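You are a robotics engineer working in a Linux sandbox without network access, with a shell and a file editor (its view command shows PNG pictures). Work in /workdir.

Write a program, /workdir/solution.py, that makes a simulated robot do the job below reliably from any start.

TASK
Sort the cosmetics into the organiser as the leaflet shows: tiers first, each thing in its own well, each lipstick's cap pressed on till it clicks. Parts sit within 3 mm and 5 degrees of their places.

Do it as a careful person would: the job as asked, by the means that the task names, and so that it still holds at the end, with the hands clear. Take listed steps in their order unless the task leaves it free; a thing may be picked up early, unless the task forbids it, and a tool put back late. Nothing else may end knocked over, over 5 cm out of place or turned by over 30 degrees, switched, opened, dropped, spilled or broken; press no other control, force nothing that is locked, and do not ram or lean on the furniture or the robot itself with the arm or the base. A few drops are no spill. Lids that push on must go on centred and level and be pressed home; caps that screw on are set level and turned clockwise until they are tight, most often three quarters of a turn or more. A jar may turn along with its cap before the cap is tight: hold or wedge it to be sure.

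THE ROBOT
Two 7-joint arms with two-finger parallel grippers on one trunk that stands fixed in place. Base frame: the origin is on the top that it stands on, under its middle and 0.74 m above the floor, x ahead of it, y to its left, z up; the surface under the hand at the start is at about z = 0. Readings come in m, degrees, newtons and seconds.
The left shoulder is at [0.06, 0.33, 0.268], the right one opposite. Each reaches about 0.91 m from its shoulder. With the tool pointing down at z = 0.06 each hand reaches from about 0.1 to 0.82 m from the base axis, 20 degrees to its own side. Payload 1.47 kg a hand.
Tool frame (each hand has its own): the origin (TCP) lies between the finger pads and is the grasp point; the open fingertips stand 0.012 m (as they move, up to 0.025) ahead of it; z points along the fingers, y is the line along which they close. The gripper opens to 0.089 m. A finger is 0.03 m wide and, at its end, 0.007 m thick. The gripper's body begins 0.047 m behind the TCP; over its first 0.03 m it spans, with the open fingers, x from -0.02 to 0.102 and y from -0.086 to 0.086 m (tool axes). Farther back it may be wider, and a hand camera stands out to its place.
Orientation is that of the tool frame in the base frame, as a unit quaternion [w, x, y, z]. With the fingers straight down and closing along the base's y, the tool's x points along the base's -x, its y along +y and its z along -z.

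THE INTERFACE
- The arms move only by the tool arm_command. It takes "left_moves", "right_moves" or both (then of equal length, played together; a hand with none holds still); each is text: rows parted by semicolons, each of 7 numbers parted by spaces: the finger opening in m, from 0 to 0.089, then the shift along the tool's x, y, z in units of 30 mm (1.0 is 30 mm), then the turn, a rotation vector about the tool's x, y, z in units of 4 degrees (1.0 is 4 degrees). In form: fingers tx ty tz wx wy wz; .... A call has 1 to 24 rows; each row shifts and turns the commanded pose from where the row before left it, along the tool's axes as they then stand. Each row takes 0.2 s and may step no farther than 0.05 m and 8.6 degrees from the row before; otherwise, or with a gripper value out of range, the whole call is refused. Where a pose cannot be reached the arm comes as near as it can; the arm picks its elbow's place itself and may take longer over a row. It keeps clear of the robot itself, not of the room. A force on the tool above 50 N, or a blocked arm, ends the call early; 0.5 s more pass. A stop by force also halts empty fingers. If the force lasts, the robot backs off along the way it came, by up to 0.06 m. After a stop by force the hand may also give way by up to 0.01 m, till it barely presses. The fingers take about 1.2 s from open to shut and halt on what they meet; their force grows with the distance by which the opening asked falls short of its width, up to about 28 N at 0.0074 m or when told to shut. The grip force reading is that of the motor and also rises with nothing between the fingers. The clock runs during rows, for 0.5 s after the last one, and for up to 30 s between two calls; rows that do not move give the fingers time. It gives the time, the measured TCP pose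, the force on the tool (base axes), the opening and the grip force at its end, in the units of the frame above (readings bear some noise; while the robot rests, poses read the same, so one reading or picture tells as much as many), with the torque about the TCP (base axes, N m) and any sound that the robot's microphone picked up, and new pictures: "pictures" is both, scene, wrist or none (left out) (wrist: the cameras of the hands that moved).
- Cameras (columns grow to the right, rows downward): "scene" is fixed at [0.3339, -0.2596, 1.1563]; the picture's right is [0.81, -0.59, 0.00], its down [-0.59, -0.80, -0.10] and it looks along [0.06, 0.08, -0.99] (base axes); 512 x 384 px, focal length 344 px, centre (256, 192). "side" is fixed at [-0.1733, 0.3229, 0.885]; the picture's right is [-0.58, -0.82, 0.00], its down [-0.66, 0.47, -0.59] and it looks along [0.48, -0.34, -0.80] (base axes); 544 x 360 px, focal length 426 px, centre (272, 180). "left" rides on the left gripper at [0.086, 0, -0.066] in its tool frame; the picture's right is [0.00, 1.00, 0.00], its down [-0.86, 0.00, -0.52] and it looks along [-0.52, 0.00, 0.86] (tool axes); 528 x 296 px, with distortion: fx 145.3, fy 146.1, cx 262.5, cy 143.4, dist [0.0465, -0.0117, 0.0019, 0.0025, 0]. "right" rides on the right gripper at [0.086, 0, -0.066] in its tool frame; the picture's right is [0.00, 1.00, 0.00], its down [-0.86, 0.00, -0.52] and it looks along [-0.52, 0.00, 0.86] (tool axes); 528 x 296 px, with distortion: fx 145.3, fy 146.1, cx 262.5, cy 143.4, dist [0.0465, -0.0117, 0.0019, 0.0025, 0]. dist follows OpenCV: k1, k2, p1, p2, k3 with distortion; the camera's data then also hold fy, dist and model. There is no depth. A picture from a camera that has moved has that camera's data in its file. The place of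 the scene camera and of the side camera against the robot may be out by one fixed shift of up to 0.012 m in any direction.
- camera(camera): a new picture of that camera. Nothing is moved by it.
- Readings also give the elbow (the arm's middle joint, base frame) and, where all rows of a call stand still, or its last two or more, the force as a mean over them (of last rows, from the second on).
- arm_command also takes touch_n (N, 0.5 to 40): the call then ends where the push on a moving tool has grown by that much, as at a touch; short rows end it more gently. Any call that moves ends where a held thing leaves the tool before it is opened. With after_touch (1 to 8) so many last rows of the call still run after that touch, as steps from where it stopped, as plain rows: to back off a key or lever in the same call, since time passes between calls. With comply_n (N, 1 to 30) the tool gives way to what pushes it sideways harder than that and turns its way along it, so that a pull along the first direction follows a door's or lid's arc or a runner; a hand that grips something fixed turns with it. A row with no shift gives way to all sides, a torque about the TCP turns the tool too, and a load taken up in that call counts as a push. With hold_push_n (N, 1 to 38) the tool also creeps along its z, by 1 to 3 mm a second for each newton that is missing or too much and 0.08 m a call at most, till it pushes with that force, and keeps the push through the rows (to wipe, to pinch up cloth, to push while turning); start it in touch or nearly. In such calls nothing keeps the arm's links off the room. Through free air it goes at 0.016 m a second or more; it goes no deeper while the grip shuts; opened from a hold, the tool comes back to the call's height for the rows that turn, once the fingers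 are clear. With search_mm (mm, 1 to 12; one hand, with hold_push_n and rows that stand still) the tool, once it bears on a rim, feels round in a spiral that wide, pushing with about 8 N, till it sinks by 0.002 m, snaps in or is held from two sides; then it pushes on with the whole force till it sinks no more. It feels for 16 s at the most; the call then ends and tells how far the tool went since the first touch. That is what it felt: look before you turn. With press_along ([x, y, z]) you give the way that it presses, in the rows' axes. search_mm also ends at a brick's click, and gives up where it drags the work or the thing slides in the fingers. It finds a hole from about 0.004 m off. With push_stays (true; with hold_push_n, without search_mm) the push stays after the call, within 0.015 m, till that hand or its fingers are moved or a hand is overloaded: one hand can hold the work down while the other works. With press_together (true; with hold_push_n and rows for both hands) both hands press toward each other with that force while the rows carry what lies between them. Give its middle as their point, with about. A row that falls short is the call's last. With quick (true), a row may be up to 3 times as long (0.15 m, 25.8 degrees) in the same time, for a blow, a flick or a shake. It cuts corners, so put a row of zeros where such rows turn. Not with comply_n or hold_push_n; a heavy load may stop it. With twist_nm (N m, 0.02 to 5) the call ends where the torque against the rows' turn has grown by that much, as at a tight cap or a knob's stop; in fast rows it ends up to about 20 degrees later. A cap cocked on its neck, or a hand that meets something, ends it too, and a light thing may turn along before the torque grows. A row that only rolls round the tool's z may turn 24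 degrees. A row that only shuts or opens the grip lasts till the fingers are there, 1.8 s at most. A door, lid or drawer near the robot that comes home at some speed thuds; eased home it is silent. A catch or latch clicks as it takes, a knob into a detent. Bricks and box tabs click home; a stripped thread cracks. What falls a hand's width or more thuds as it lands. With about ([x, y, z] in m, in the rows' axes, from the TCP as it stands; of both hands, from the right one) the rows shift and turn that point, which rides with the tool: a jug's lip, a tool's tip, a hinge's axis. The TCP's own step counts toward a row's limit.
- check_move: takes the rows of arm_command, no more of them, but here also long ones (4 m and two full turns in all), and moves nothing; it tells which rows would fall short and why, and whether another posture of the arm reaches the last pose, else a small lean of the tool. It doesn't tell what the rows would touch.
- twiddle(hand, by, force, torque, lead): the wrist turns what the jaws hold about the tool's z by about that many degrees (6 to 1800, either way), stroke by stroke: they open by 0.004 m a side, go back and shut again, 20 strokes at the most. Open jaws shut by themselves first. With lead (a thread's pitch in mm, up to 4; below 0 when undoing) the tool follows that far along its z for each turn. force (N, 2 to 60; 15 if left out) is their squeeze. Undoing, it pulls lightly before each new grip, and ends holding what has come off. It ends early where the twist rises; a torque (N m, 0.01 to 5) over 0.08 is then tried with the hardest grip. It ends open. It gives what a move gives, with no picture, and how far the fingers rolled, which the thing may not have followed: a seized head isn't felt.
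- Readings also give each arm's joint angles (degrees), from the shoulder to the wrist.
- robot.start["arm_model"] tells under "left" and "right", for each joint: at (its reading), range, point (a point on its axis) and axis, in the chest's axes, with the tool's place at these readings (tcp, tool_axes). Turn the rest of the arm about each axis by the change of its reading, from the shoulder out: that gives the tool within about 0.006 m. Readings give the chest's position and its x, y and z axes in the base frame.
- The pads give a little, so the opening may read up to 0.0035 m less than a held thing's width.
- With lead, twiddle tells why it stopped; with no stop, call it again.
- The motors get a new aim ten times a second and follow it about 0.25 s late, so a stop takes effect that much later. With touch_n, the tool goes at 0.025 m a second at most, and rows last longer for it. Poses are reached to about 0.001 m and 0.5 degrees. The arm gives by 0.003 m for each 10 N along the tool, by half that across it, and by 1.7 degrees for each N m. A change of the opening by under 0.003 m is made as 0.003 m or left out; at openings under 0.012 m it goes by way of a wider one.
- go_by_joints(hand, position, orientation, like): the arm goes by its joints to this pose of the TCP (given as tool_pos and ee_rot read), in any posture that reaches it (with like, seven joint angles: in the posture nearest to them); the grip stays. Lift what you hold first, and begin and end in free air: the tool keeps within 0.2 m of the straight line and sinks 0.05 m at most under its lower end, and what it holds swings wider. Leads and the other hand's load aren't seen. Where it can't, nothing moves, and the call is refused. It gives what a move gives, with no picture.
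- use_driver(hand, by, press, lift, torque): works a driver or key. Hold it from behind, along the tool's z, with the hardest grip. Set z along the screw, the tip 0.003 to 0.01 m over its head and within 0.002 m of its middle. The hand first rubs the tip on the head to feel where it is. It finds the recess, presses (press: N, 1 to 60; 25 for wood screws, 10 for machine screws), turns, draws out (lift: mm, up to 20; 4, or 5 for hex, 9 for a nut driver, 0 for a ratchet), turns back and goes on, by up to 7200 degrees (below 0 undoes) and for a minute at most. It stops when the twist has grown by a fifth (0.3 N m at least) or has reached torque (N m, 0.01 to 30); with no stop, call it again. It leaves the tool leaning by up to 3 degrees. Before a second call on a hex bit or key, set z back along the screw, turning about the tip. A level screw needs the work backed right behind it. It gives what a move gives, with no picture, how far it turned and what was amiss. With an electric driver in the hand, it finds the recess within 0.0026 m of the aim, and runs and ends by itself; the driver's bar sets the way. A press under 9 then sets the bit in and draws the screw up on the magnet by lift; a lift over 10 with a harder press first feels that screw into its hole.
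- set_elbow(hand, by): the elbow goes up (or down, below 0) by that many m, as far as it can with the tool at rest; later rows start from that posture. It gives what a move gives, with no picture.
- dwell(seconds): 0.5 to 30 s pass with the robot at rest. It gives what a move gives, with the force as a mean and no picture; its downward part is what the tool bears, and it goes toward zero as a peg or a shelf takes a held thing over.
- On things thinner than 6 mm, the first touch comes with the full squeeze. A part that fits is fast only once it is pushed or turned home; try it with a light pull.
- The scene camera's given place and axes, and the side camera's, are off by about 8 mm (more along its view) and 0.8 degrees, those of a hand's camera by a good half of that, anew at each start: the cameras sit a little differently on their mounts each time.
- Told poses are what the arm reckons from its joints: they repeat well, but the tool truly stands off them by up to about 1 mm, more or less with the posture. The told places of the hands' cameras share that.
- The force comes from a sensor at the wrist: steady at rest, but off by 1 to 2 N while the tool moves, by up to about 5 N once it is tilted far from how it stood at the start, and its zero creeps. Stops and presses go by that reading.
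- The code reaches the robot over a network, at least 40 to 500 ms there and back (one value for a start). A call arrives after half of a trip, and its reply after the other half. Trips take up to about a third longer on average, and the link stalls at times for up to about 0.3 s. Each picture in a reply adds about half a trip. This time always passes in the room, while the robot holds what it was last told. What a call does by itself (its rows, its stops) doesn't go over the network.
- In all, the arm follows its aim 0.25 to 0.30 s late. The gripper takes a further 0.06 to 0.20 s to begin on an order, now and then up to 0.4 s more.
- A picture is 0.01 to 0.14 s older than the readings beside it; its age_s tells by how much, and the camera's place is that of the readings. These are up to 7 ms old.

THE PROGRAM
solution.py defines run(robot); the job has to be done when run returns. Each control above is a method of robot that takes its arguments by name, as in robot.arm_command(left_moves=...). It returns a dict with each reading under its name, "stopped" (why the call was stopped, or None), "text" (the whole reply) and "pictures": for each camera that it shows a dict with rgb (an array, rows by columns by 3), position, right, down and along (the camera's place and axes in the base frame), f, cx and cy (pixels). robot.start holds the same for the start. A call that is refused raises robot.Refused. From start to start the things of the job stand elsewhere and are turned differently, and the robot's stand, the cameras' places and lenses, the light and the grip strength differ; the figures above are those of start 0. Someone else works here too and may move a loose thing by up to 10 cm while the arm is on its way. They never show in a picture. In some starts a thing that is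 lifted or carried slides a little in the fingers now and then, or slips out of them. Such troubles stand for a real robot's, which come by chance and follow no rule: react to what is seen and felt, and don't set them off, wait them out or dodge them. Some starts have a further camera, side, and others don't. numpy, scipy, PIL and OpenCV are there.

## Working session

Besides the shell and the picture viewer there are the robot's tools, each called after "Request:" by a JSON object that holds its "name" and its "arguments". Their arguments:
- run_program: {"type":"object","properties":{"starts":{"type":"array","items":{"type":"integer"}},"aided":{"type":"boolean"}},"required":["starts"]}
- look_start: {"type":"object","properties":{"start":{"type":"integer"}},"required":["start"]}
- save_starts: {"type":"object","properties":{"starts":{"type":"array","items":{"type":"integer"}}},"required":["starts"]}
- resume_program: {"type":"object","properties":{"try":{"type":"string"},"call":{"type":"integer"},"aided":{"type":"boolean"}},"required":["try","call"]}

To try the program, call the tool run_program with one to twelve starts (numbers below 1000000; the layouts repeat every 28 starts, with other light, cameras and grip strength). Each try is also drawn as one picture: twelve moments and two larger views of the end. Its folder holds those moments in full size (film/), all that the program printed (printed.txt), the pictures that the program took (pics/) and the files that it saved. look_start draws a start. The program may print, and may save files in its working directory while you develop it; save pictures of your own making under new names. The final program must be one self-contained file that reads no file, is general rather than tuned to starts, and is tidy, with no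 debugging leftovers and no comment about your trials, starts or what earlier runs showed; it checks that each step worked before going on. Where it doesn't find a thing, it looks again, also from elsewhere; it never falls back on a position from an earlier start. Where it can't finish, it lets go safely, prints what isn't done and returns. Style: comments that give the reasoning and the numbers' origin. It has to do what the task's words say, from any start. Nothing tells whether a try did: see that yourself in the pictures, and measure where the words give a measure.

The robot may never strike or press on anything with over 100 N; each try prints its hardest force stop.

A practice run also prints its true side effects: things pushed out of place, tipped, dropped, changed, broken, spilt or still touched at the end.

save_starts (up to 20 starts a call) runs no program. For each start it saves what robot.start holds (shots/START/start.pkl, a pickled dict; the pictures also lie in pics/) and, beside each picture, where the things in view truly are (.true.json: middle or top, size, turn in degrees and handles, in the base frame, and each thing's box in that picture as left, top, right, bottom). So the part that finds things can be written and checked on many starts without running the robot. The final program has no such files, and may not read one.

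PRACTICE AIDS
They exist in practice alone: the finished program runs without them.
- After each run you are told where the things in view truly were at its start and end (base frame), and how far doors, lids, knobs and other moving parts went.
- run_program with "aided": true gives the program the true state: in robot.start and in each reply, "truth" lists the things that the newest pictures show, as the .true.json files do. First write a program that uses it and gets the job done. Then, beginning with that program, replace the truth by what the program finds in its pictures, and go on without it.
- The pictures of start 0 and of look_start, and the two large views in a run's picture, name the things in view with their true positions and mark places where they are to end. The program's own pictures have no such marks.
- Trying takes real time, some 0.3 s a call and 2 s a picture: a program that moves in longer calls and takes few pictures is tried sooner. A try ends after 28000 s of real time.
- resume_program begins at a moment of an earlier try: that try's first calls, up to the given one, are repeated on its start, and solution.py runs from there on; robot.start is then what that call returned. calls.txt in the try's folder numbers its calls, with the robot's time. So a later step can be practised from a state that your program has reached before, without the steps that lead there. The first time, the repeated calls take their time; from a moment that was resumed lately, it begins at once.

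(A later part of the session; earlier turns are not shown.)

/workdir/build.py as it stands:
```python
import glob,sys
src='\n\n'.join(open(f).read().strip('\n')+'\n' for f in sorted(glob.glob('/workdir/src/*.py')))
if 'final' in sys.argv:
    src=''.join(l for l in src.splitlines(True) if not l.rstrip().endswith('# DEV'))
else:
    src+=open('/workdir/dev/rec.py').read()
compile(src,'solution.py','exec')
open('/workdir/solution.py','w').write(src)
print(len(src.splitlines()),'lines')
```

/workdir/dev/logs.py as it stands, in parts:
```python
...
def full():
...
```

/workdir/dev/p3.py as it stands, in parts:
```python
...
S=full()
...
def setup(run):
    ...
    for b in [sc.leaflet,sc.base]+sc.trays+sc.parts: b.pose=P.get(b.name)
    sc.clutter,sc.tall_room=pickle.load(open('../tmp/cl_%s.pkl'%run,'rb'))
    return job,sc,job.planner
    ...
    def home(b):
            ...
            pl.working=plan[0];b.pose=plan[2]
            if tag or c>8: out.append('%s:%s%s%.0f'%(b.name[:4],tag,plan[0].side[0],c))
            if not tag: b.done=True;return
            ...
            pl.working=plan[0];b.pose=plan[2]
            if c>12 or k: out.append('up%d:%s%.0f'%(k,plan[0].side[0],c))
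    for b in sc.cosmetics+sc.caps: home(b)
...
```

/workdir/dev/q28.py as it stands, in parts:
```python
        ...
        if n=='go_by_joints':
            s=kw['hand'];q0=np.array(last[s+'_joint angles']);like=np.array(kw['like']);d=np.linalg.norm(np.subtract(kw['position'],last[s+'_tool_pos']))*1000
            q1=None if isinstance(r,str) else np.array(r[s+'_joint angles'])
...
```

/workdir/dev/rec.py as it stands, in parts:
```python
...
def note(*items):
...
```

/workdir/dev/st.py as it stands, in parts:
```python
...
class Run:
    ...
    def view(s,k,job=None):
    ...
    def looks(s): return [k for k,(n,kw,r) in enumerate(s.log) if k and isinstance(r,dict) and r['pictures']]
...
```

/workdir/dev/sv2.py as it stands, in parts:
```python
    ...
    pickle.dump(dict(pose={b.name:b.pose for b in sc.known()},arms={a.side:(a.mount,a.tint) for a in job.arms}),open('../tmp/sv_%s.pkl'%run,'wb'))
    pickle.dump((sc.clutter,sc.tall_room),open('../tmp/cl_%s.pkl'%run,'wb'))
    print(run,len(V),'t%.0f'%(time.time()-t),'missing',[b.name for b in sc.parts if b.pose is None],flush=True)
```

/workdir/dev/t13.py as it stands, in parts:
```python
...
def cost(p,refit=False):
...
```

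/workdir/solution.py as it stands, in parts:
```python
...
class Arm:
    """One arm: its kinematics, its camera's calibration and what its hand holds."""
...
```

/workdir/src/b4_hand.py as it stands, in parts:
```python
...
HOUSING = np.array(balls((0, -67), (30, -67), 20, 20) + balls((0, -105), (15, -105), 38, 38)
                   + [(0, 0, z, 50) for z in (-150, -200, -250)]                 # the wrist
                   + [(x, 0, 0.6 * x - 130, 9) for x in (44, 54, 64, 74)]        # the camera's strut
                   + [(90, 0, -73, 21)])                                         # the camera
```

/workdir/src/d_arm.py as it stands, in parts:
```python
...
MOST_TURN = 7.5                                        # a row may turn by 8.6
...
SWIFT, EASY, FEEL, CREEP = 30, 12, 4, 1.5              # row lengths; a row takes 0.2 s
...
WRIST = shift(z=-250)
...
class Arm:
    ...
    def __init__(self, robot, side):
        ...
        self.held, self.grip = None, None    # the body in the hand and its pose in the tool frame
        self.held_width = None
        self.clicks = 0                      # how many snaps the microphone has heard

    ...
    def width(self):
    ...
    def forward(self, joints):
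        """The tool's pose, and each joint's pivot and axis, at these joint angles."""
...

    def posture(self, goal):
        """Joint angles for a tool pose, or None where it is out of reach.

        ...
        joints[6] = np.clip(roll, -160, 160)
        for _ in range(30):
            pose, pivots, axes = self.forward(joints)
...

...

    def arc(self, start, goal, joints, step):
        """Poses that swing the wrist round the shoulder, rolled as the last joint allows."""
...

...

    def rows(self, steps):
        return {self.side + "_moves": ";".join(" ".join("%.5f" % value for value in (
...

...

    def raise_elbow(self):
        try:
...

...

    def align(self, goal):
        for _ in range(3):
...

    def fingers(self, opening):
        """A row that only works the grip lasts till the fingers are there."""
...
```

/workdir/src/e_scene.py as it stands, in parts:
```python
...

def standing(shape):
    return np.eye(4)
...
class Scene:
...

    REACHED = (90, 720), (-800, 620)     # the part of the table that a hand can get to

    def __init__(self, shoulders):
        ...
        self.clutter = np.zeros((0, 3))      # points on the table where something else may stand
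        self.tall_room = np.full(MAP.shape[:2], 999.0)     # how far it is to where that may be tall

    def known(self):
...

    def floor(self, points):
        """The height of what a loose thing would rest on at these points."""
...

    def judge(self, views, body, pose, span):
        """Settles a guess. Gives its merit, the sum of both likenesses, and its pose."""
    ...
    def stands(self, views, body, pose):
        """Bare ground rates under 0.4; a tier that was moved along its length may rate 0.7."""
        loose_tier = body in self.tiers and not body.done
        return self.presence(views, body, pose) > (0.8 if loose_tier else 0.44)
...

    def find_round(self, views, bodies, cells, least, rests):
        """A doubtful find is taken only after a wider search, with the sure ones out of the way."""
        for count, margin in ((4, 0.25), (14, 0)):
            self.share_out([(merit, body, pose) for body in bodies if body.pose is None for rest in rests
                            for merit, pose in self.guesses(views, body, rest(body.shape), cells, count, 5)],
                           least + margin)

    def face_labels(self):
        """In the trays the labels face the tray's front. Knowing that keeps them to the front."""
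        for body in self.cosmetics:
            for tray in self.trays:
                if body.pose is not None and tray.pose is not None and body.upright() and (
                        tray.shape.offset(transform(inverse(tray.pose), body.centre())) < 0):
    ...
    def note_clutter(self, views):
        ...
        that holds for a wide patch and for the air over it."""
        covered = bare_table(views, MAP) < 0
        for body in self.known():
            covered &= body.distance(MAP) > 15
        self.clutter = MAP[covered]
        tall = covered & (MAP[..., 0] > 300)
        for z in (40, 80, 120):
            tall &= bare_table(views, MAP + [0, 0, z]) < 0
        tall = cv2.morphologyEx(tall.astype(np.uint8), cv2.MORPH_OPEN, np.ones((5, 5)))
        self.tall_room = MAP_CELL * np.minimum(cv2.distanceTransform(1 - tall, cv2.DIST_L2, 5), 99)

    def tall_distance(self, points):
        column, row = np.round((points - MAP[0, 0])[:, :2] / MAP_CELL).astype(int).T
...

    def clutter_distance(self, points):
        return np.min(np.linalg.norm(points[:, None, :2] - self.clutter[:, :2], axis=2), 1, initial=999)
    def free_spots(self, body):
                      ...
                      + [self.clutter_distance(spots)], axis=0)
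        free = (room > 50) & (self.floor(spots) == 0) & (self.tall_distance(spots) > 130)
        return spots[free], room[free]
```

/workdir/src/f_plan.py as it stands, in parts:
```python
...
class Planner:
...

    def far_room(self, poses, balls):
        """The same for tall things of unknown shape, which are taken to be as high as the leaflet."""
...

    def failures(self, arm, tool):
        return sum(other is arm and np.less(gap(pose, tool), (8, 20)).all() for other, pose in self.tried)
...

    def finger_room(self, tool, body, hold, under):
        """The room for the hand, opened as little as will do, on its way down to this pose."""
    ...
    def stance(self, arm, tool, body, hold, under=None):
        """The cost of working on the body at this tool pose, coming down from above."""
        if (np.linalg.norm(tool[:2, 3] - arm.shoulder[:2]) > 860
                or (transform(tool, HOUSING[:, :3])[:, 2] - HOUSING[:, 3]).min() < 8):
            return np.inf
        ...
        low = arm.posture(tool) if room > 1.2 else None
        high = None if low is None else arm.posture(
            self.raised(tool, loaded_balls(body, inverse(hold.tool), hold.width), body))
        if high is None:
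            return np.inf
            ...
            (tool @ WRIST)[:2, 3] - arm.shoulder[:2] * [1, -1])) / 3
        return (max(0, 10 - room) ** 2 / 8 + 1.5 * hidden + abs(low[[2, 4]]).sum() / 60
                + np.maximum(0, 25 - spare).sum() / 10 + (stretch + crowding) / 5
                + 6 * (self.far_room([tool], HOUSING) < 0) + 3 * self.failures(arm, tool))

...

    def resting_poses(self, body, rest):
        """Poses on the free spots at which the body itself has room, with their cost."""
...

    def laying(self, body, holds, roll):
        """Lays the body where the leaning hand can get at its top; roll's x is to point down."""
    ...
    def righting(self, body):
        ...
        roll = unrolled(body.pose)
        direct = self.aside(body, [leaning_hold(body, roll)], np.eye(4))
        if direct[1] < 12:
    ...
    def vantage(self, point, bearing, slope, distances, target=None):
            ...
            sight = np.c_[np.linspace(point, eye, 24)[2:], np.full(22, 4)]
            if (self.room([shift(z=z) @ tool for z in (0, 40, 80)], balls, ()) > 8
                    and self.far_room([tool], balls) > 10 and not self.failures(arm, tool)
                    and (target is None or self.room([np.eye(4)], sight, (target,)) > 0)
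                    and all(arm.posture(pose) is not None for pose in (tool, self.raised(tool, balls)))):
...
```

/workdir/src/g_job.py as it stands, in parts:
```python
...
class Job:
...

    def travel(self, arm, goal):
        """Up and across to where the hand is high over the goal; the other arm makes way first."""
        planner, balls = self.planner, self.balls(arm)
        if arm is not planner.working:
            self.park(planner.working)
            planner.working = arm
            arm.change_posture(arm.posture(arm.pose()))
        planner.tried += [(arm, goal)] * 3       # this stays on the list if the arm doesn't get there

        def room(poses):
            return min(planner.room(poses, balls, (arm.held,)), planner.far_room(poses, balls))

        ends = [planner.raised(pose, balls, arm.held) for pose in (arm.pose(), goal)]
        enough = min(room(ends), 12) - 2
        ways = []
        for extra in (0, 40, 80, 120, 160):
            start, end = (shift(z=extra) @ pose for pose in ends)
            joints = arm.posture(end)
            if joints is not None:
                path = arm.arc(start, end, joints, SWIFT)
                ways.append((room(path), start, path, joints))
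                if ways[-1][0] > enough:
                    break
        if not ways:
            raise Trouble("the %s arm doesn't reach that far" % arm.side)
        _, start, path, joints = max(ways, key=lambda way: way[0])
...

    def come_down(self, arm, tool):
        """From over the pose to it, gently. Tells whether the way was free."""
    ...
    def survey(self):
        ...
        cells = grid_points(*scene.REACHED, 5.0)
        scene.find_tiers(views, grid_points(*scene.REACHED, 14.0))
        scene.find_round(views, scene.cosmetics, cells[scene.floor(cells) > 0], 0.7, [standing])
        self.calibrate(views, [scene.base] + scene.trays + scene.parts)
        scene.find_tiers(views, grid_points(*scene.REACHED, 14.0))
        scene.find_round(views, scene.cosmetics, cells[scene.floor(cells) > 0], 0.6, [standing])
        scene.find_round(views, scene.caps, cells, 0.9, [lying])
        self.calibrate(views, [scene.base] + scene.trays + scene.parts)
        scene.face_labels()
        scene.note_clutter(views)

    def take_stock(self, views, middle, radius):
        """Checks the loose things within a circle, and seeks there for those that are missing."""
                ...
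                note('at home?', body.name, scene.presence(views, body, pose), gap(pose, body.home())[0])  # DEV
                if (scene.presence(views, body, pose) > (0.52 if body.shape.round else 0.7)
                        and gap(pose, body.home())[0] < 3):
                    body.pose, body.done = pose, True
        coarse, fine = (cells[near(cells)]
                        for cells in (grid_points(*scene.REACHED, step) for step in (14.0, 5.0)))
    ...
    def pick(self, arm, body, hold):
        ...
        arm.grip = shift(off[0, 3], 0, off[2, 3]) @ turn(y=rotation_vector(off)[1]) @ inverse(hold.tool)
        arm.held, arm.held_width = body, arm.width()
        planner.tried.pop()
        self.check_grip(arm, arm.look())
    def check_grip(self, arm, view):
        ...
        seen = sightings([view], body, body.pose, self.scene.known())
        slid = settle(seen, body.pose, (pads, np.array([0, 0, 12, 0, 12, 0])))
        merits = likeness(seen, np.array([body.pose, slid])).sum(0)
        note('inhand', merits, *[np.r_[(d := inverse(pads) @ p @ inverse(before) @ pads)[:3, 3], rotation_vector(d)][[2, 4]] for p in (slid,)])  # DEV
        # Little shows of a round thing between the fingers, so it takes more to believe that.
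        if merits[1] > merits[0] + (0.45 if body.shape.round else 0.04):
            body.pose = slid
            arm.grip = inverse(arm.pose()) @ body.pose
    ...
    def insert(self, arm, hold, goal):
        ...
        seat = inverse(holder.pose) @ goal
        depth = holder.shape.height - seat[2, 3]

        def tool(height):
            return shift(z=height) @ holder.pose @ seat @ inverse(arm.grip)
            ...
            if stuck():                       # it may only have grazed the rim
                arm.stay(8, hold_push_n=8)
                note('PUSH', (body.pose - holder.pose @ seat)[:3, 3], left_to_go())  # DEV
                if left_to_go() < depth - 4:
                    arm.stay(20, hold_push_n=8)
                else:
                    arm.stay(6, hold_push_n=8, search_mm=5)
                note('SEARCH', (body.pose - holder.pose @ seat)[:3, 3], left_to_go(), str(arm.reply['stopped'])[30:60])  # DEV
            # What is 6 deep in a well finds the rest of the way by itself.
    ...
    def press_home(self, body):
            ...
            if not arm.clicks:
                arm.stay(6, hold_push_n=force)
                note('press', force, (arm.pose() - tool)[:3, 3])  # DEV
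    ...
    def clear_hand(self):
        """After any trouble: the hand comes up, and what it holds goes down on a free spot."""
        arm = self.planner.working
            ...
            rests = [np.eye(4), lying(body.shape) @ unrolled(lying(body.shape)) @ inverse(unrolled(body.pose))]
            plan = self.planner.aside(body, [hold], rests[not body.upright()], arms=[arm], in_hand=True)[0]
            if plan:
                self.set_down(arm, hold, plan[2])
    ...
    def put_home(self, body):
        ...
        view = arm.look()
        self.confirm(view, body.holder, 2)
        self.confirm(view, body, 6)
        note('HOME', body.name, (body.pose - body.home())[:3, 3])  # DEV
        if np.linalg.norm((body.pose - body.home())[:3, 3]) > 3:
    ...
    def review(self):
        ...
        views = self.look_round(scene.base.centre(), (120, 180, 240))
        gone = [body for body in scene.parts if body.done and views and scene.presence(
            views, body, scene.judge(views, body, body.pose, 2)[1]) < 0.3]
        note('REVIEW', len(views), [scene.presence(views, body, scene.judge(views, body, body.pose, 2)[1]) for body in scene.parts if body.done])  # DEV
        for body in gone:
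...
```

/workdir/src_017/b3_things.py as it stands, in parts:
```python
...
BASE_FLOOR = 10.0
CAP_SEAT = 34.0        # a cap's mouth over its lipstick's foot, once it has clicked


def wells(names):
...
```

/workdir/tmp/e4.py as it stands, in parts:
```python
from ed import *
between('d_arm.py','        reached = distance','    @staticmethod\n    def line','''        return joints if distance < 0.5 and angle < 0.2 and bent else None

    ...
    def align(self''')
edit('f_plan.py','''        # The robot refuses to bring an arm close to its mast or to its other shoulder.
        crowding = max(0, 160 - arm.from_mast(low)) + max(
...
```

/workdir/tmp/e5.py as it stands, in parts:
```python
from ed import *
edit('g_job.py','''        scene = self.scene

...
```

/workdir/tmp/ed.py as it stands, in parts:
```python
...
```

```bash
cd /workdir; cp -r src src_021; cd tmp; cat > e1.py <<'E'
from ed import *
between('d_arm.py','    def posture(self, goal):','        for _ in range(30):','''    def posture(self, goal, last_joint=0.0):
        """Joint angles for a tool pose, or None where it is out of reach.

        The elbow is kept high, clear of all that stands on the table. It swings out only as far
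        as it takes to keep the last joint, within half a turn of last_joint, off its stops.
        """
        joints = np.array([self.azimuth(goal) * self.axes[0, 2], -10, 0, 130, 0, 60, 0.0])
        pose, _, axes = self.forward(joints)
        roll = heading((inverse(pose) @ goal)[:3, 0]) * (axes[6] @ pose[:3, 2])
        joints[6] = np.clip(last_joint + wrap(roll - last_joint), -160, 160)
''')
between('d_arm.py','    def arc(self, start','    def rows(self','''    def arc(self, start, goal, joints, pull):
        """Poses that swing the wrist round the shoulder, rolled as the last joint allows.

        Halfway the wrist is drawn in by pull, though to no nearer than 260.
        """
        def polar(pose):
            lean = np.degrees(np.arcsin((turn(z=-tool_yaw(pose)) @ pose)[0, 2]))
            return np.array([np.linalg.norm((pose @ WRIST)[:2, 3] - self.shoulder[:2]),
                             self.azimuth(pose), pose[2, 3], tool_yaw(pose), lean])

        def pose_at(part):
            radius, azimuth, z, yaw, lean = first + part * change
            radius -= np.clip(radius - 260, 0, pull * np.sin(np.pi * part) ** 0.7)
            pose = tool_pose((0, 0, z), yaw, lean)
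            x, y = self.shoulder[:2] + radius * turn(z=azimuth)[:2, 0] - (pose @ WRIST)[:2, 3]
            return shift(x, y) @ pose

        first, change = polar(start), polar(goal) - polar(start)
        roll = (joints[6] - self.joints()[6]) * (self.axes[6] @ self.tool[:3, 2])
        change[3] = change[1] - roll + wrap(change[3] - change[1] + roll)
        fine, poses = [pose_at(part) for part in np.arange(1, 200) / 200] + [goal], [start]
        for pose, following in zip(fine, fine[1:]):
            if np.greater(gap(poses[-1], following), (SWIFT, MOST_TURN)).any():
                poses.append(pose)
        return poses[1:] + [goal]

''')
between('d_arm.py','    def raise_elbow(self):','    def align(self','''    def swing(self, poses):
        """Follows an arc in stages of 30 degrees round the shoulder.

        The arm picks its elbow's place itself and lets it lag in a swing, till it hangs low or
        gets stuck at a joint's stop. So the elbow is brought after, stage by stage.
        """
        azimuths = [self.azimuth(pose) for pose in poses]
        stages = abs(np.subtract(azimuths, azimuths[0])) // 30
        for stage in np.unique(stages):
            stopped = self.follow([poses[k] for k in np.nonzero(stages == stage)[0]])
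            if stopped:
                return stopped
            self.mend_posture(20)
        return None

    def mend_posture(self, tolerance):
        joints = self.posture(self.pose(), self.joints()[6])
        if joints is not None and abs(joints - self.joints())[2] > tolerance:
            before = self.joints()  # DEV
            self.change_posture(joints)
            note('  elbow', before[[0, 1, 2, 6]], joints[[0, 1, 2, 6]], self.joints()[[0, 1, 2, 6]])  # DEV

    def change_posture(self, joints):
        """Swings the elbow, the tool at rest. That only makes room, so a refusal is let pass."""
        x, y, z, w = Rotation.from_matrix(self.pose()[:3, :3]).as_quat().tolist()
        try:
            self.hear(self.robot.go_by_joints(hand=self.side, like=joints.tolist(), orientation=[w, x, y, z],
                                              position=list(self.reply[self.side + "_tool_pos"])))
        except self.robot.Refused as refusal:
            print("the %s elbow stays where it is: %s" % (self.side, refusal))

''')
edit('d_arm.py','''    def fingers(self, opening):''','''    def push_down(self, rows, force, **options):
        """Straight down, however the tool leans."""
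        self.stay(rows, hold_push_n=force, press_along=(-self.pose()[2, :3]).tolist(), **options)

    def fingers(self, opening):''',
'''        self.held_width = None
''','''        self.held_width = self.taken_from = None
''')

# scene
edit('e_scene.py','''REACHED = (90, 720), (-800, 620)''','''REACHED = (50, 740), (-870, 680)''',
'''        self.tall_room = np.full(MAP.shape[:2], 999.0)     # how far it is to where that may be tall
''','''        # Maps of how far it is to where that covers a wide patch, and to where it may be tall.
        self.patch_room = self.tall_room = np.full(MAP.shape[:2], 999.0)
        self.wall = np.inf                   # the x at which the table ends
''',
'''def standing(shape):''','''def room_map(covered):
    """For each cell, how far it is to a covered patch of 60 by 60 or more."""
    patches = cv2.morphologyEx(covered.astype(np.uint8), cv2.MORPH_OPEN, np.ones((5, 5)))
    return MAP_CELL * np.minimum(cv2.distanceTransform(1 - patches, cv2.DIST_L2, 5), 99)


def on_map(values, points):
    column, row = np.round((points - MAP[0, 0])[:, :2] / MAP_CELL).astype(int).T
    return values[np.clip(row, 0, len(MAP) - 1), np.clip(column, 0, MAP.shape[1] - 1)]


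def standing(shape):''',
'''loose_tier = body in self.tiers and not body.done''','''loose_tier = body in self.tiers and not body.done and body.doubt < 1.5''',
'(self.tall_distance(spots) > 130)','(on_map(self.tall_room, spots) > 130)')
between('e_scene.py','    def find_round(','    def face_labels','''    def find_round(self, views, bodies, cells, least, rests):
        """A doubtful find is taken only after a wider search, with the sure ones out of the way.

        That search skips other people's sheets, where a like colour would draw all the guesses.
        """
        clear = cells[on_map(self.patch_room, cells) > MAP_CELL]
        for places, count, margin in ((cells, 4, 0.25), (clear, 14, 0)):
            self.share_out([(merit, body, pose) for body in bodies if body.pose is None for rest in rests
                            for merit, pose in self.guesses(views, body, rest(body.shape), places, count, 5)],
                           least + margin)

''')
between('e_scene.py','        covered = bare_table(views, MAP) < 0','    def clutter_distance','''        covered = bare_table(views, MAP) < 0
        self.wall = MAP[0, covered[abs(MAP[:, 0, 1]) < 600].mean(0) < 0.7, 0].max(initial=600)
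        for body in self.known():
            covered &= body.distance(MAP) > 15
        self.clutter, self.patch_room = MAP[covered], room_map(covered)
        covered &= MAP[..., 0] > 300
        for z in (40, 80, 120):
            covered &= bare_table(views, MAP + [0, 0, z]) < 0
        self.tall_room = room_map(covered)

''')

# planner
between('f_plan.py','    def far_room(','    def failures(','''    def wall_room(self, poses, balls):
        """The same for the wall. The table's sides are out of sight beyond 930, so that counts too."""
        x, y, _ = transform_all(np.array(poses), balls[:, :3]).transpose(2, 0, 1)
        return (np.minimum(self.scene.wall - 10 - x, 930 - abs(y)) - balls[:, 3]).min()

    def free_room(self, poses, balls, held=None):
        """The least of all. Tall things of unknown shape are taken to be as high as the leaflet."""
        points = transform_all(np.array(poses), balls[:, :3]).reshape(-1, 3)
        tall = np.maximum(on_map(self.scene.tall_room, points), points[:, 2] - 270)
        return min(self.room(poses, balls, (held,)), self.wall_room(poses, balls),
                   (tall - np.tile(balls[:, 3], len(poses))).min())

''')
edit('f_plan.py','''    def finger_room(self''','''    def route(self, arm, goal, balls):
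        """The poses of a way high over the table to over the goal: a plain arc if that has room,
        else one that is drawn in or goes higher."""
        ends = [self.raised(pose, balls, arm.held) for pose in (arm.pose(), goal)]
        enough = min(self.free_room(ends, balls, arm.held), 12) - 2
        best, most = None, -np.inf
        for extra, pull in sorted(itertools.product(range(0, 200, 40), (0, 70, 140, 220)), key=sum):
            start, end = (shift(z=extra) @ pose for pose in ends)
            joints = arm.posture(end)
            if joints is not None and most < enough:
                path = [start] + arm.arc(start, end, joints, pull)
                room = self.free_room(path, balls, arm.held)
                if room > most and (not pull or arm.posture(path[len(path) // 2]) is not None):
                    best, most = path, room
                    chosen = extra, pull  # DEV
        if best is None or self.wall_room(best, balls) < min(self.wall_room(ends, balls), 0) - 10:
            raise Trouble("the %s arm has no way there" % arm.side)
        note('travel', arm.side, best[-1][:3, 3], tool_yaw(best[-1]), 'room', most, chosen)  # DEV
        return best

    def finger_room(self''',
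'''            if joints is not None and most < enough:
''','''            if joints is not None:
''',
'''                    chosen = extra, pull  # DEV
''','''                    chosen = extra, pull  # DEV
            if most > enough:
                break
''',
'''        if (np.linalg.norm(tool[:2, 3] - arm.shoulder[:2]) > 860
''','''        loaded = loaded_balls(body, inverse(hold.tool), hold.width)
        if (np.linalg.norm(tool[:2, 3] - arm.shoulder[:2]) > 860 or self.wall_room([tool], loaded) < 0
''',
'''        high = None if low is None else arm.posture(
            self.raised(tool, loaded_balls(body, inverse(hold.tool), hold.width), body))
''','''        high = None if low is None else arm.posture(self.raised(tool, loaded, body))
''',
'''        return (max(0, 10 - room) ** 2 / 8''','''        unknown = (on_map(self.scene.tall_room, transform(tool, HOUSING[:, :3])) < HOUSING[:, 3]).any()
        return (max(0, 10 - room) ** 2 / 8''',
'6 * (self.far_room([tool], HOUSING) < 0)','6 * unknown',
'''            if (self.room([shift(z=z) @ tool for z in (0, 40, 80)], balls, ()) > 8
                    and self.far_room([tool], balls) > 10 and not self.failures(arm, tool)
''','''            if (self.free_room([shift(z=z) @ tool for z in (0, 40, 80)], balls) > 8
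                    and not self.failures(arm, tool)
''')
between('f_plan.py','    def resting_poses(','    def laying(','''    def resting_poses(self, body, rest, count=4, step=30):
        """Poses on the free spots at which the body itself has room, with their cost."""
        skin = np.c_[body.shape.hull, np.zeros(len(body.shape.hull))]
        goals = [(shift(*spot) @ turn(z=yaw) @ rest, cost) for spot, cost in self.spots(body, count)
                 for yaw in range(0, 360, step)]
        return [goal for goal in goals if self.room([goal[0]], skin, (body,)) > 20
                and self.scene.clutter_distance(transform(goal[0], body.shape.hull)).min() > 20]

    def relay(self, body):
        """To a spot from where it can be taken home, by the other arm or with another hold."""
        place, goals = body.pose, []
        for body.pose, cost in self.resting_poses(body, np.eye(4), 3, 360 if body.shape.round else 45):
            cost += self.homeward(body)[1]
            goals += [(body.pose @ turn(z=yaw), cost) for yaw in range(0, 360, 30 if body.shape.round else 360)]
        body.pose = place
        return self.choose(body, upright_holds(body), goals)

''')
edit('f_plan.py','direct = self.aside(body, [leaning_hold(body, roll)], np.eye(4))','direct = self.choose(body, [leaning_hold(body, roll)], self.resting_poses(body, np.eye(4)))')

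# job
between('g_job.py','    def travel(self','    def come_down(','''    def travel(self, arm, goal):
        """Up and across to where the hand is high over the goal; the other arm makes way first."""
        planner, balls = self.planner, self.balls(arm)
        if arm is not planner.working:
            self.park(planner.working)
            planner.working = arm
        arm.mend_posture(25)
        planner.tried += [(arm, goal)] * 3       # this stays on the list if the arm doesn't get there
        start, *path = planner.route(arm, goal, balls)
        if gap(arm.pose(), start)[0] > 2:
            arm.move(start, EASY)
        stopped = arm.swing(path)
        if np.greater(gap(arm.pose(), path[-1]), (10, 5)).any():
            note('SHORT', gap(arm.pose(), path[-1]), arm.joints(), stopped or '')  # DEV
            raise Trouble("the %s arm didn't get there: %s" % (arm.side, stopped))
        if not arm.reaches(goal):
            arm.mend_posture(0)
            if not arm.reaches(goal):
                raise Trouble("the %s arm can't come down there" % arm.side)
        del planner.tried[-3:]
        above = planner.raised(goal, balls, arm.held)
        if gap(arm.pose(), above)[0] > 3:
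            arm.move(above, EASY)

''')
edit('g_job.py','''        scene.find_round(views, scene.caps, cells, 0.9, [lying])
''','''        scene.note_clutter(views)
        scene.find_round(views, scene.caps, cells, 0.9, [lying])
''',
'''                if (scene.presence(views, body, pose) > (0.52 if body.shape.round else 0.7)
                        and gap(pose, body.home())[0] < 3):
                    body.pose, body.done = pose, True
''','''                there, off = scene.presence(views, body, pose), gap(pose, body.home())[0]
                if body.shape.round and there > 0.52 and off < 3:
                    body.pose, body.done = pose, True
                elif not body.shape.round and there > 0.7:
                    # With one edge on a rib of the base a tier seems 2.5 out; it is set in anew.
                    body.pose, body.done = pose, off < 1.6
''',
'''        arm.held, arm.held_width = body, arm.width()
''','''        arm.held, arm.held_width, arm.taken_from = body, arm.width(), body.pose
''',
'''        slid = settle(seen, body.pose, (pads, np.array([0, 0, 12, 0, 12, 0])))
''','''        # Little shows of a round thing between the fingers: too little to tell a swing from a slide.
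        spans, margin = ([0, 0, 4, 0, 0, 0], 0.2) if body.shape.round else ([0, 0, 12, 0, 12, 0], 0.04)
        slid = settle(seen, body.pose, (pads, np.array(spans)))
''',
'''        # Little shows of a round thing between the fingers, so it takes more to believe that.
        if merits[1] > merits[0] + (0.45 if body.shape.round else 0.04):
''','''        if merits[1] > merits[0] + margin:
''',
'''        depth = holder.shape.height - seat[2, 3]
''','''        depth = holder.shape.height - seat[2, 3]
        rim = SLEEVE_TOP - CAP_SEAT if body in self.scene.caps else depth
''',
'''                arm.stay(8, hold_push_n=8)
''','''                arm.push_down(8, 8)
''',
'''                if left_to_go() < depth - 4:
                    arm.stay(20, hold_push_n=8)
                else:
                    arm.stay(6, hold_push_n=8, search_mm=5)
''','''                if left_to_go() > rim - 4:
                    arm.push_down(6, 8, search_mm=5)
                elif stuck():
                    arm.push_down(20, 8)
''',
'arm.stay(6, hold_push_n=force)','arm.push_down(6, force)',
'''            plan = self.planner.aside(body, [hold], rests[not body.upright()], arms=[arm], in_hand=True)[0]
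''','''            goals = [(arm.taken_from, 0)] + self.planner.resting_poses(body, rests[not body.upright()])
            plan = self.planner.choose(body, [hold], goals, [arm], in_hand=True)[0]
''',
'''and what it holds goes down on a free spot."""''','''and what it holds goes back, or to a free spot."""''',
'''        self.confirm(view, body.holder, 2)
        self.confirm(view, body, 6)
''','''        if body not in self.scene.caps:        # a cap hides its lipstick
            self.confirm(view, body.holder, 2)
        self.confirm(view, body, 6)
''',
'''        gone = [body for body in scene.parts if body.done and views and scene.presence(
            views, body, scene.judge(views, body, body.pose, 2)[1]) < 0.3]
''','''        hidden = [cap.holder for cap in scene.caps if cap.done]
        gone = [body for body in scene.parts if body.done and views and body not in hidden
                and scene.presence(views, body, scene.judge(views, body, body.pose, 2)[1]) < 0.3]
''')
edit('b3_things.py','''CAP_SEAT = 34.0        # a cap's mouth over its lipstick's foot, once it has clicked
''','''CAP_SEAT = 34.0        # a cap's mouth over its lipstick's foot, once it has clicked
SLEEVE_TOP = 52.0      # where a cap that is a little out catches on its way down
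''')
E
python3 e1.py; cd ..; grep -n "far_room\|tall_distance\|aside(\|by_joints\|raise_elbow" src/*.py; cat src/b2_shapes.py | sed -n '/^class Body/,$p'
```

```text
src/d_arm.py:193:            self.hear(self.robot.go_by_joints(hand=self.side, like=joints.tolist(), orientation=[w, x, y, z],
class Body:
    """A thing of the job: its shape, and its pose once it has been found."""

    def __init__(self, name, shape, holder=None, seat=None):
        self.name, self.shape = name, shape
        self.holder, self.seat = holder, seat    # the body that it belongs in, and its pose in that
        self.pose = None
        self.doubt = 4.0                         # how far the pose may be out
        self.last_place = None                   # where it was when it went missing
        self.done = False

    def centre(self, pose=None):
        return transform(self.pose if pose is None else pose, np.array([0, 0, self.shape.height / 2]))

    def top(self):
        return transform(self.pose, self.shape.hull)[:, 2].max()

    def distance(self, points):
        return self.shape.distance(transform(inverse(self.pose), points))

    def upright(self):
        return self.pose[2, 2] > 0.9

    def home(self):
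        return self.holder.pose @ self.seat
```

```bash
cd /workdir/tmp; export OMP_NUM_THREADS=1; python3 - <<'E'
from ed import *
edit('g_job.py','''        arm.mend_posture(25)
        planner.tried +=''','''        planner.tried +=''','''        stopped = arm.swing(path)
''','''        arm.mend_posture(25)
        stopped = arm.swing(path)
''')
E
cd ../dev; sed -i "s/pickle.dump((sc.clutter,sc.tall_room)/pickle.dump((sc.clutter,sc.patch_room,sc.tall_room,sc.wall)/; s/flush=True)/'wall',sc.wall,flush=True)/" sv2.py
sed -i "s/sc.clutter,sc.tall_room=/sc.clutter,sc.patch_room,sc.tall_room,sc.wall=/" p3.py
cat > p5.py <<'E'
# offline planning of the whole job with routes
from p3 import *
def put(arm,P):
    q=arm.posture(P);x,y,z,w=S.Rotation.from_matrix(P[:3,:3]).as_quat()
    arm.reply=dict(arm.reply,**{arm.side+'_tool_pos':P[:3,3]/1000,arm.side+'_ee_rot':[w,x,y,z],arm.side+'_joint angles':q if q is not None else arm.joints()})
for run in sys.argv[1:]:
    job,sc,pl=setup(run);out=[];t=time.time();N=[];S.note=lambda *a:N.append(a)
    park=lambda a:S.tool_pose((200,780*a.outward,350),-100*a.outward)
    for a in job.arms: put(a,park(a))
    def go(arm,goal,balls,tag):
        if arm is not pl.working: go(pl.working,park(pl.working),S.hand_balls(50),'park');pl.working=arm
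        try:
            path=pl.route(arm,goal,balls);n=N[-1]
            G=np.array([S.gap(a,b) for a,b in zip(path,path[1:])]).max(0)
            bad=sum(arm.posture(p) is None for p in path[::3])
            if n[5]<8 or bad or G[0]>35 or G[1]>8: out.append('<%s room%.0f %s bad%d %s>'%(tag,n[5],n[6],bad,G.round()))
            C.append(n[6])
        except S.Trouble as e: out.append('<%s NOWAY>'%tag)
        put(arm,goal)
    def do(b,plan):
        arm,hold,goal=plan
        go(arm,b.pose@hold.tool,S.hand_balls(hold.span+10),b.name[:4]+'1');arm.held=b
        go(arm,goal@hold.tool,S.loaded_balls(b,S.inverse(hold.tool),hold.width),b.name[:4]+'2');arm.held=None;b.pose=goal
    C=[]
    def home(b):
        for k in range(3):
            plan,c=pl.homeward(b);tag=''
            if plan is None: plan,c=pl.relay(b);tag='R'
            if plan is None: out.append(b.name[:4]+':NONE');b.pose=b.home();b.done=True;return
            do(b,plan)
            if tag or c>10: out.append('%s:%s%s%.0f'%(b.name[:4],tag,plan[0].side[0],c)+(str(b.pose[:2,3].round()) if tag else ''))
            if not tag: b.done=True;return
    for b in sc.tiers: home(b)
    for b in sc.caps:
        for k in range(3):
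            if b.upright(): break
            plan,c=pl.righting(b)
            if plan is None: out.append('up:NONE');b.pose=S.shift(400,-500+60*k);break
            do(b,plan)
            if c>12 or k>1: out.append('up%d:%s%.0f'%(k,plan[0].side[0],c))
    for b in sc.cosmetics+sc.caps: home(b)
    import collections
    print(run[9:],'t%.0f'%(time.time()-t),' '.join(out),dict(collections.Counter(C)),flush=True)
E
(python3 sv2.py 021_start{36,39,42,51} > ../tmp/o1.txt 2>&1 &) ; timeout 570 python3 sv2.py 021_start{30,34,49,32}; cat ../tmp/o1.txt
```

```text
021_start30 20 t103 missing [] wall 780.0
021_start34 20 t102 missing [] wall 780.0
021_start49 20 t112 missing [] wall 732.0
021_start32 20 t95 missing [] wall 780.0
021_start36 20 t98 missing [] wall 672.0
021_start39 20 t95 missing [] wall 684.0
021_start42 20 t89 missing [] wall 732.0
021_start51 20 t94 missing [] wall 780.0
```

```bash
cd /workdir/dev; export OMP_NUM_THREADS=1; (python3 p5.py 021_start{36,42,51,30} > ../tmp/o1.txt 2>&1 &) ; timeout 570 python3 p5.py 021_start{39,34,49,32}; sleep 20; cat ../tmp/o1.txt
```

```text
39 t54 glit:l12 {(0, 0): 49, (40, 70): 3, (0, 70): 4, (40, 0): 4}
34 t51 <pink1 room54 (0, 0) bad2 [29.  7.]> {(0, 0): 55, (40, 0): 1}
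49 t64 <midd2 room-20 (0, 0) bad0 [27.  7.]> <red 2 room1 (0, 70) bad0 [19.  7.]> <park room1 (80, 0) bad0 [30.  3.]> <purp1 room3 (40, 0) bad0 [11.  7.]> <purp2 room3 (0, 70) bad0 [21.  7.]> wax:r12 {(0, 0): 52, (0, 70): 3, (80, 0): 1, (120, 0): 2, (40, 0): 2}
32 t52 wax:r10 {(0, 0): 52, (0, 70): 1, (40, 0): 3}
36 t68 low :Rr13[ 470. -660.] <red 1 room36 (40, 140) bad2 [30.  7.]> <red 2 room1 (0, 0) bad0 [28.  7.]> <pink1 room1 (0, 70) bad0 [30.  7.]> <pink1 room36 (40, 140) bad2 [30.  7.]> glit:l14 pink:r10 {(0, 0): 45, (120, 0): 1, (40, 0): 3, (0, 70): 6, (40, 140): 2, (0, 140): 1}
42 t53 wax:l11 {(0, 0): 47, (40, 0): 5, (40, 70): 1, (0, 70): 2, (80, 0): 1}
51 t58  {(0, 0): 51, (0, 70): 2, (40, 0): 1}
30 t43 <red 2 room-8 (0, 70) bad0 [30.  7.]> {(0, 0): 44, (0, 220): 1, (0, 70): 1, (40, 0): 8}
```

```bash
cd /workdir/dev; export OMP_NUM_THREADS=1; python3 - <<'E'
s=open('p5.py').read()
s=s.replace("            C.append(n[6])","""            C.append(n[6])
            if n[5]<0 and os.environ.get('V'):
                R=[(round(pl.room([p],balls,(arm.held,))),round(pl.wall_room([p],balls)),round(pl.free_room([p],balls,arm.held))) for p in path];k=np.argmin([r[2] for r in R])
                print(tag,arm.side,k,len(R),R[k],path[k][:3,3].round(),S.tool_yaw(path[k]),[b.name for b in sc.known() if b is not arm.held and (b.distance(S.transform(path[k],balls[:,:3]))-balls[:,3]).min()<0])
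            if bad and os.environ.get('V'):
                for p in path[::3]:
                    q=arm.posture(p);print(tag,arm.side,p[:3,3].round(),round(S.tool_yaw(p)),round(np.degrees(np.arccos(-p[2,2].clip(-1,1)))),q if q is None else q.round())
""")
s=s.replace("    for b in sc.cosmetics+sc.caps: home(b)","    for b in (sc.cosmetics+sc.caps)*(not os.environ.get('V')): home(b)")
open('p5.py','w').write(s)
E
V=1 python3 p5.py 021_start{49,30,34} | cut -c1-150 & V=1 python3 p5.py 021_start36 | cut -c1-120 | head -14; wait
```

```text
red 1 left [560.  60. 199.] -90 0 [ 28.  20.   0.  96.   0.  64. 118.]
red 1 left [518. 130. 199.] -107 5 [ 26.   8.  -0. 112.  -6.  61. 102.]
red 1 left [508. 184. 199.] -126 11 [ 22.   0.   0. 123. -13.  55.  84.]
red 1 left [516. 216. 199.] -145 17 [ 18.  -4.   1. 130. -19.  46.  66.]
red 1 left [535. 225. 199.] -164 23 [ 14.  -6.   1. 135. -21.  33.  48.]
red 1 left [557. 212. 199.] -183 28 [ 13.  -5.   1. 138. -16.  19.  25.]
red 1 left [573. 182. 199.] -202 34 None
red 1 left [578. 144. 199.] -220 40 None
red 1 left [572. 108. 199.] -239 46 [  17.    5.    1.  128.   72.   30. -101.]
red 1 left [557.  84. 199.] -258 51 [  11.    9.    2.  123.   71.   49. -116.]
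pink1 left [560.  60. 199.] -90 0 [ 28.  20.   0.  96.   0.  64. 118.]
pink1 left [518. 130. 199.] -107 5 [ 26.   8.  -0. 112.  -6.  61. 102.]
pink1 left [508. 184. 199.] -126 11 [ 22.   0.   0. 123. -13.  55.  84.]
pink1 left [516. 216. 199.] -145 17 [ 18.  -4.   1. 130. -19.  46.  66.]
midd2 right 3 13 (-20, 379, -20) [ 223. -398.  190.] -205.1944659546544 ['robot']
49 t36 <midd2 room-20 (0, 0) bad0 [27.  7.]> <red 2 room1 (0, 70) bad0 [19.  7.]> <park room1 (80, 0) bad0 [30.  3.]> <purp1 room3 (40, 0) bad0 [11.  
red 2 right 4 24 (-8, 527, -8) [187. -89. 166.] -188.23952296928377 ['robot']
30 t20 <red 2 room-8 (0, 70) bad0 [30.  7.]> {(0, 0): 10, (0, 220): 1, (0, 70): 1, (40, 0): 2}
pink1 right [ 437. -516.  162.] -120 25 [ -37.   -2.   -1.  132.   30.   57. -116.]
pink1 right [ 507. -508.  162.] -142 29 [-31.   2.   0. 131.  40.  44. -98.]
pink1 right [ 569. -516.  161.] -163 32 [-26.   7.   2. 128.  48.  27. -81.]
pink1 right [ 612. -535.  161.] -185 36 None
pink1 right [ 631. -560.  161.] -206 39 None
pink1 right [ 623. -580.  160.] -228 43 [-18.  17.  -6. 118. -73.  15.  92.]
pink1 right [ 589. -584.  160.] -250 47 [-14.  16.  -4. 119. -72.  36. 111.]
pink1 right [ 535. -565.  160.] 89 50 [ -7.  15.  -3. 120. -63.  57. 124.]
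pink1 right [ 471. -517.  160.] 67 54 [  0.  16.  -2. 119. -50.  78. 137.]
34 t34 <pink1 room54 (0, 0) bad2 [29.  7.]> {(0, 0): 18}
```

```bash
cd /workdir/tmp; export OMP_NUM_THREADS=1; python3 - <<'E'
from ed import *
edit('d_arm.py','''        Halfway the wrist is drawn in by pull, though to no nearer than 260.
''','''        Halfway the wrist is drawn in by pull, though to no nearer than 260. A hand that leans far
        comes upright to roll, or it might get into line with the forearm, where the wrist flips.
''',
'''            radius, azimuth, z, yaw, lean = first + part * change
            radius -= np.clip(radius - 260, 0, pull * np.sin(np.pi * part) ** 0.7)
''','''            radius, azimuth, z, _, lean = first + part * change
            radius -= min(max(radius - 260, 0), pull * np.sin(np.pi * part) ** 0.7)
            begin, end = 0.25 * (abs(leans) > 20)
            yaw = first[3] + change[3] * np.clip((part - begin) / (1 - end - begin), 0, 1)
            if begin or end:
                lean = leans @ np.clip([1 - 4 * part, 4 * part - 3], 0, 1)
''',
'''        roll = (joints[6] - self.joints()[6])''','''        leans = first[4] + np.array([0, change[4]])
        roll = (joints[6] - self.joints()[6])''')
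edit('f_plan.py','''        for extra, pull in sorted(itertools.product(range(0, 200, 40), (0, 70, 140, 220)), key=sum):
''','''        detours = itertools.product(range(0, 200, 40), (0, 70, -70, 140, -140, 220))
        for extra, pull in sorted(detours, key=lambda detour: np.abs(detour).sum()):
''','else one that is drawn in or goes higher.','else one that is drawn in or out or goes higher.')
E
cd ../dev; (python3 p5.py 021_start{36,42,51,30} > ../tmp/o1.txt 2>&1 &) ; timeout 570 python3 p5.py 021_start{39,34,49,32}; sleep 20; cat ../tmp/o1.txt
```

```text
39 t58 glit:l12 {(0, 0): 51, (40, 70): 2, (0, 70): 3, (80, 0): 2, (40, 0): 2}
34 t57  {(0, 0): 54, (40, 0): 2}
49 t70 <red 2 room1 (0, 70) bad0 [21.  7.]> <park room1 (120, 0) bad0 [30.  5.]> <purp1 room3 (0, 70) bad0 [30.  7.]> <purp2 room3 (0, 70) bad0 [28.  7.]> wax:r12 {(0, 0): 51, (0, -70): 1, (0, 70): 4, (120, 0): 3, (40, 0): 1}
32 t56 wax:r10 {(0, 0): 53, (40, 0): 3}
36 t76 low :Rr13[ 470. -660.] <red 2 room-1 (0, 0) bad0 [29.  7.]> <pink1 room1 (0, 70) bad0 [30.  7.]> glit:l14 pink:r10 {(0, 0): 45, (120, 0): 1, (40, 0): 1, (0, 70): 11}
42 t60 wax:l11 {(0, 0): 47, (40, 0): 5, (40, 70): 1, (80, 0): 3}
51 t61  {(0, 0): 52, (0, 70): 1, (40, 0): 1}
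30 t51 <red 1 room2 (0, 70) bad0 [30.  7.]> <red 2 room-13 (0, 0) bad0 [30.  7.]> {(0, 0): 46, (0, 70): 1, (40, 0): 7}
```

```bash
cd /workdir/dev; export OMP_NUM_THREADS=1; sed -i 's/print(tag,arm.side,k,len(R),R\[k\]/print([r[2] for r in R],path[0][:3,3].round(),path[0][:3,2].round(2),tag,arm.side,k,len(R),R[k]/' p5.py; V=1 python3 p5.py 021_start30 | cut -c1-350; grep -E "red cap" ../runs/021_start30/notes.txt | head -12 | cut -c1-100;  grep -E " travel " ../runs/021_start30/notes.txt | awk '$1>290 && $1<400' | cut -c1-100
```

```text
[20, 35, 51, 40, 23, 9, -5, -13, -12, 5, 24, 48, 73, 94, 94, 94, 94, 99, 99, 99, 60, 55, 55, 59, 67, 72, 73, 73, 73, 70, 64, 99, 99, 99, 99, 99, 99, 99] [ 134. -190.  164.] [ 0.82 -0.02 -0.57] red 2 right 7 38 (-13, 606, -13) [ 65. -78. 166.] -181.1781761182566 ['robot']
30 t20 <red 1 room2 (0, 70) bad0 [30.  7.]> <red 2 room-13 (0, 0) bad0 [30.  7.]> {(0, 0): 12, (0, 70): 1, (40, 0): 1}
80 found red cap 1.27 [173 -189 10.5] .00
243 stock red cap 1.00
288 confirm red cap .95 1.12 .91 [-.50 .79] 1.24
302 confirm red cap .90 1.13 .87 [.17 -.11] 1.09
302 MOUTH red cap -1.81 -.62
303 PLAN over red cap right [320 -510 .00] 1.00
315 confirm red cap 1.22 1.29 .91 [-.41 .40] .59
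319 confirm red cap 1.30 1.33 .99 [-.16 .03] .07
323 width red cap 20.4 20.9 32.9
351 down red cap [.19 .47 -.30]
403  nb red cap 1.08 209
435 stock red cap .94
291 travel right [200 -780 350] -260 room 91.7 1 gap [1.73 .45] dq 7.2 
296 travel left [55.7 -116 146] 59.9 room 20.4 1 gap [2.30 .41] dq 80.5 
306 travel left [200 780 350] -100 room 20.4 1 gap [1.80 .16] dq 9.3 
313 travel right [133 -190 159] -181 room -1.21 5 gap [.51 .39] dq 19.8 
328 travel right [337 -520 173] -210 room -14.0 5 gap [.83 .31] dq 108 
334 travel right [330 -527 173] -240 room 99.0 1 gap [.69 .44] dq 130 
340 travel right [340 -510 173] -180 room 99.0 1 gap [.29 .38] dq 119 
356 travel right [494 -460 146] 9.8 room 51.7 1 gap [1.15 .20] dq 123 
368 travel right [484 -300 146] -130 room 54.7 1 gap [.90 .16] dq 2.36 
376 travel right [459 -337 162] -110 room 84.0 1 gap [.56 .20] dq 5.8 
390 travel right [437 -516 166] 60.0 room 73.0 1 gap [.67 .29] dq 16.9 
```

```bash
cd /workdir/tmp; export OMP_NUM_THREADS=1; python3 - <<'E'
from ed import *
between('e_scene.py','    def floor(','    def judge(','''    def floor(self, points, supports=None):
        """The height of what a loose thing would rest on at these points."""
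        heights = np.zeros(len(points))
        for body in supports or self.trays + [self.base] + self.tiers:
            if body.pose is not None:
                inside = body.shape.offset(transform(inverse(body.pose), points)) < 0
                heights[inside] = body.pose[2, 3] + body.shape.rows[-1, 1]
        return heights

''')
edit('g_job.py','''        scene.find_tiers(views, grid_points(*scene.REACHED, 14.0))
        scene.find_round(views, scene.cosmetics, cells[scene.floor(cells) > 0], 0.7, [standing])
        self.calibrate(views, [scene.base] + scene.trays + scene.parts)
        scene.find_tiers(views, grid_points(*scene.REACHED, 14.0))
        scene.find_round(views, scene.cosmetics, cells[scene.floor(cells) > 0], 0.6, [standing])
''','''        for least in (0.7, 0.6):
            scene.find_tiers(views, grid_points(*scene.REACHED, 14.0))
            scene.find_round(views, scene.cosmetics, cells[scene.floor(cells, scene.trays) > 0],
                             least, [standing])
            self.calibrate(views, [scene.base] + scene.trays + scene.parts)
''','''        scene.find_round(views, scene.caps, cells, 0.9, [lying])
        self.calibrate(views, [scene.base] + scene.trays + scene.parts)
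''','''        scene.find_round(views, scene.caps, cells, 0.9, [lying])
        scene.refine(views, scene.caps)
''')
E
cd ../dev; cat > q33.py <<'E'
from st import *
for run,a,b in eval(sys.argv[1]):
    R=Run('021_start%d'%run);job=R.job(b);sc=job.scene
    V=[R.view(k,job)[0] for k in R.looks() if a<=k<=b]
    cells=S.grid_points(*sc.REACHED,5.0);cells=cells[sc.floor(cells,[sc.base]+sc.tiers)>0];out=[]
    for body in sc.cosmetics+sc.caps:
        if body.done: continue
        best=max([(m,rest.__name__,body.centre(p).round()) for rest in (S.standing,S.lying,S.upside_down) for m,p in sc.guesses(V,body,rest(body.shape),cells,4,5)],key=lambda x:x[0])
        out.append('%s %.2f %s'%(body.name,best[0],best[1][:2]))
    print(run,len(V),out,flush=True)
E
python3 q33.py '[(30,750,767),(42,113,135)]' & python3 q33.py '[(34,713,740),(49,127,150)]'; wait
```

```text
34 5 ['foundation 0.14 up', 'glitter 0.20 st', 'wax -0.21 ly', 'red lipstick 0.20 st', 'pink lipstick 0.31 st', 'purple lipstick 0.10 ly', 'red cap 0.24 up', 'pink cap 0.42 up', 'purple cap 0.46 up']Traceback (most recent call last):
  File "/workdir/dev/q33.py", line 8, in <module>
    best=max([(m,rest.__name__,body.centre(p).round()) for rest in (S.standing,S.lying,S.upside_down) for m,p in sc.guesses(V,body,rest(body.shape),cells,4,5)],key=lambda x:x[0])
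ValueError: max() iterable argument is empty
Traceback (most recent call last):
  File "/workdir/dev/q33.py", line 8, in <module>
    best=max([(m,rest.__name__,body.centre(p).round()) for rest in (S.standing,S.lying,S.upside_down) for m,p in sc.guesses(V,body,rest(body.shape),cells,4,5)],key=lambda x:x[0])
ValueError: max() iterable argument is empty
```

```bash
cd /workdir/dev; export OMP_NUM_THREADS=1; sed -i "s/,key=lambda x:x\[0\])/+[(-1,'none',0)],key=lambda x:x[0])/" q33.py; python3 q33.py '[(30,750,767),(42,113,135)]' & python3 q33.py '[(49,127,150)]'; wait; cd ..; python3 build.py
```

```text
30 5 ['tube -1.00 no', 'blusher -1.00 no', 'aloe -1.00 no', 'cologne -1.00 no', 'primer -1.00 no', 'milk -0.46 ly', 'foundation -0.18 up', 'glitter -1.00 no', 'wax -1.00 no', 'red lipstick -0.11 ly', 'pink lipstick -0.16 ly', 'purple lipstick -1.00 no', 'red cap 0.02 up', 'pink cap 0.60 up', 'purple cap -0.18 up']
49 6 ['kabuki 0.13 ly', 'mascara 0.16 ly', 'tube -1.00 no', 'blusher -1.00 no', 'aloe -1.00 no', 'cologne -0.17 up', 'primer -0.00 ly', 'milk 1.25 ly', 'foundation 0.34 up', 'glitter -0.18 st', 'wax 0.09 ly', 'red lipstick -1.00 no', 'pink lipstick 0.04 ly', 'purple lipstick -1.00 no', 'red cap -0.18 up', 'pink cap 0.04 ly', 'purple cap -0.22 up']
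42 5 ['kabuki 0.11 ly', 'mascara 0.00 st', 'tube 0.00 st', 'blusher 0.00 st', 'aloe 0.00 st', 'cologne 0.00 st', 'primer 0.00 st', 'milk 1.12 ly', 'foundation 0.00 st', 'glitter 0.00 st', 'wax 0.00 st', 'red lipstick 0.00 st', 'pink lipstick 0.00 st', 'purple lipstick 0.00 st', 'red cap 0.00 st', 'pink cap 0.00 st', 'purple cap 0.00 st']
2157 lines
```

```bash
cd /workdir/tmp; python3 - <<'E'
from ed import *
edit('e_scene.py','supports or self.trays + [self.base] + self.tiers','supports or self.trays + self.tiers')
E
cd ..; python3 build.py; cat >> solution.py <<'E'


def run(robot):
    arm = Arm(robot, "left")
    arm.move(arm.pose() @ turn(y=20), EASY)
    for options in ({}, {"search_mm": 5}):
        a = arm.pose()
        arm.push_down(6, 8, **options)
        print(options, (arm.pose() - a)[:3, 3], str(arm.reply["stopped"])[:150])
E
```

```text
2157 lines
```

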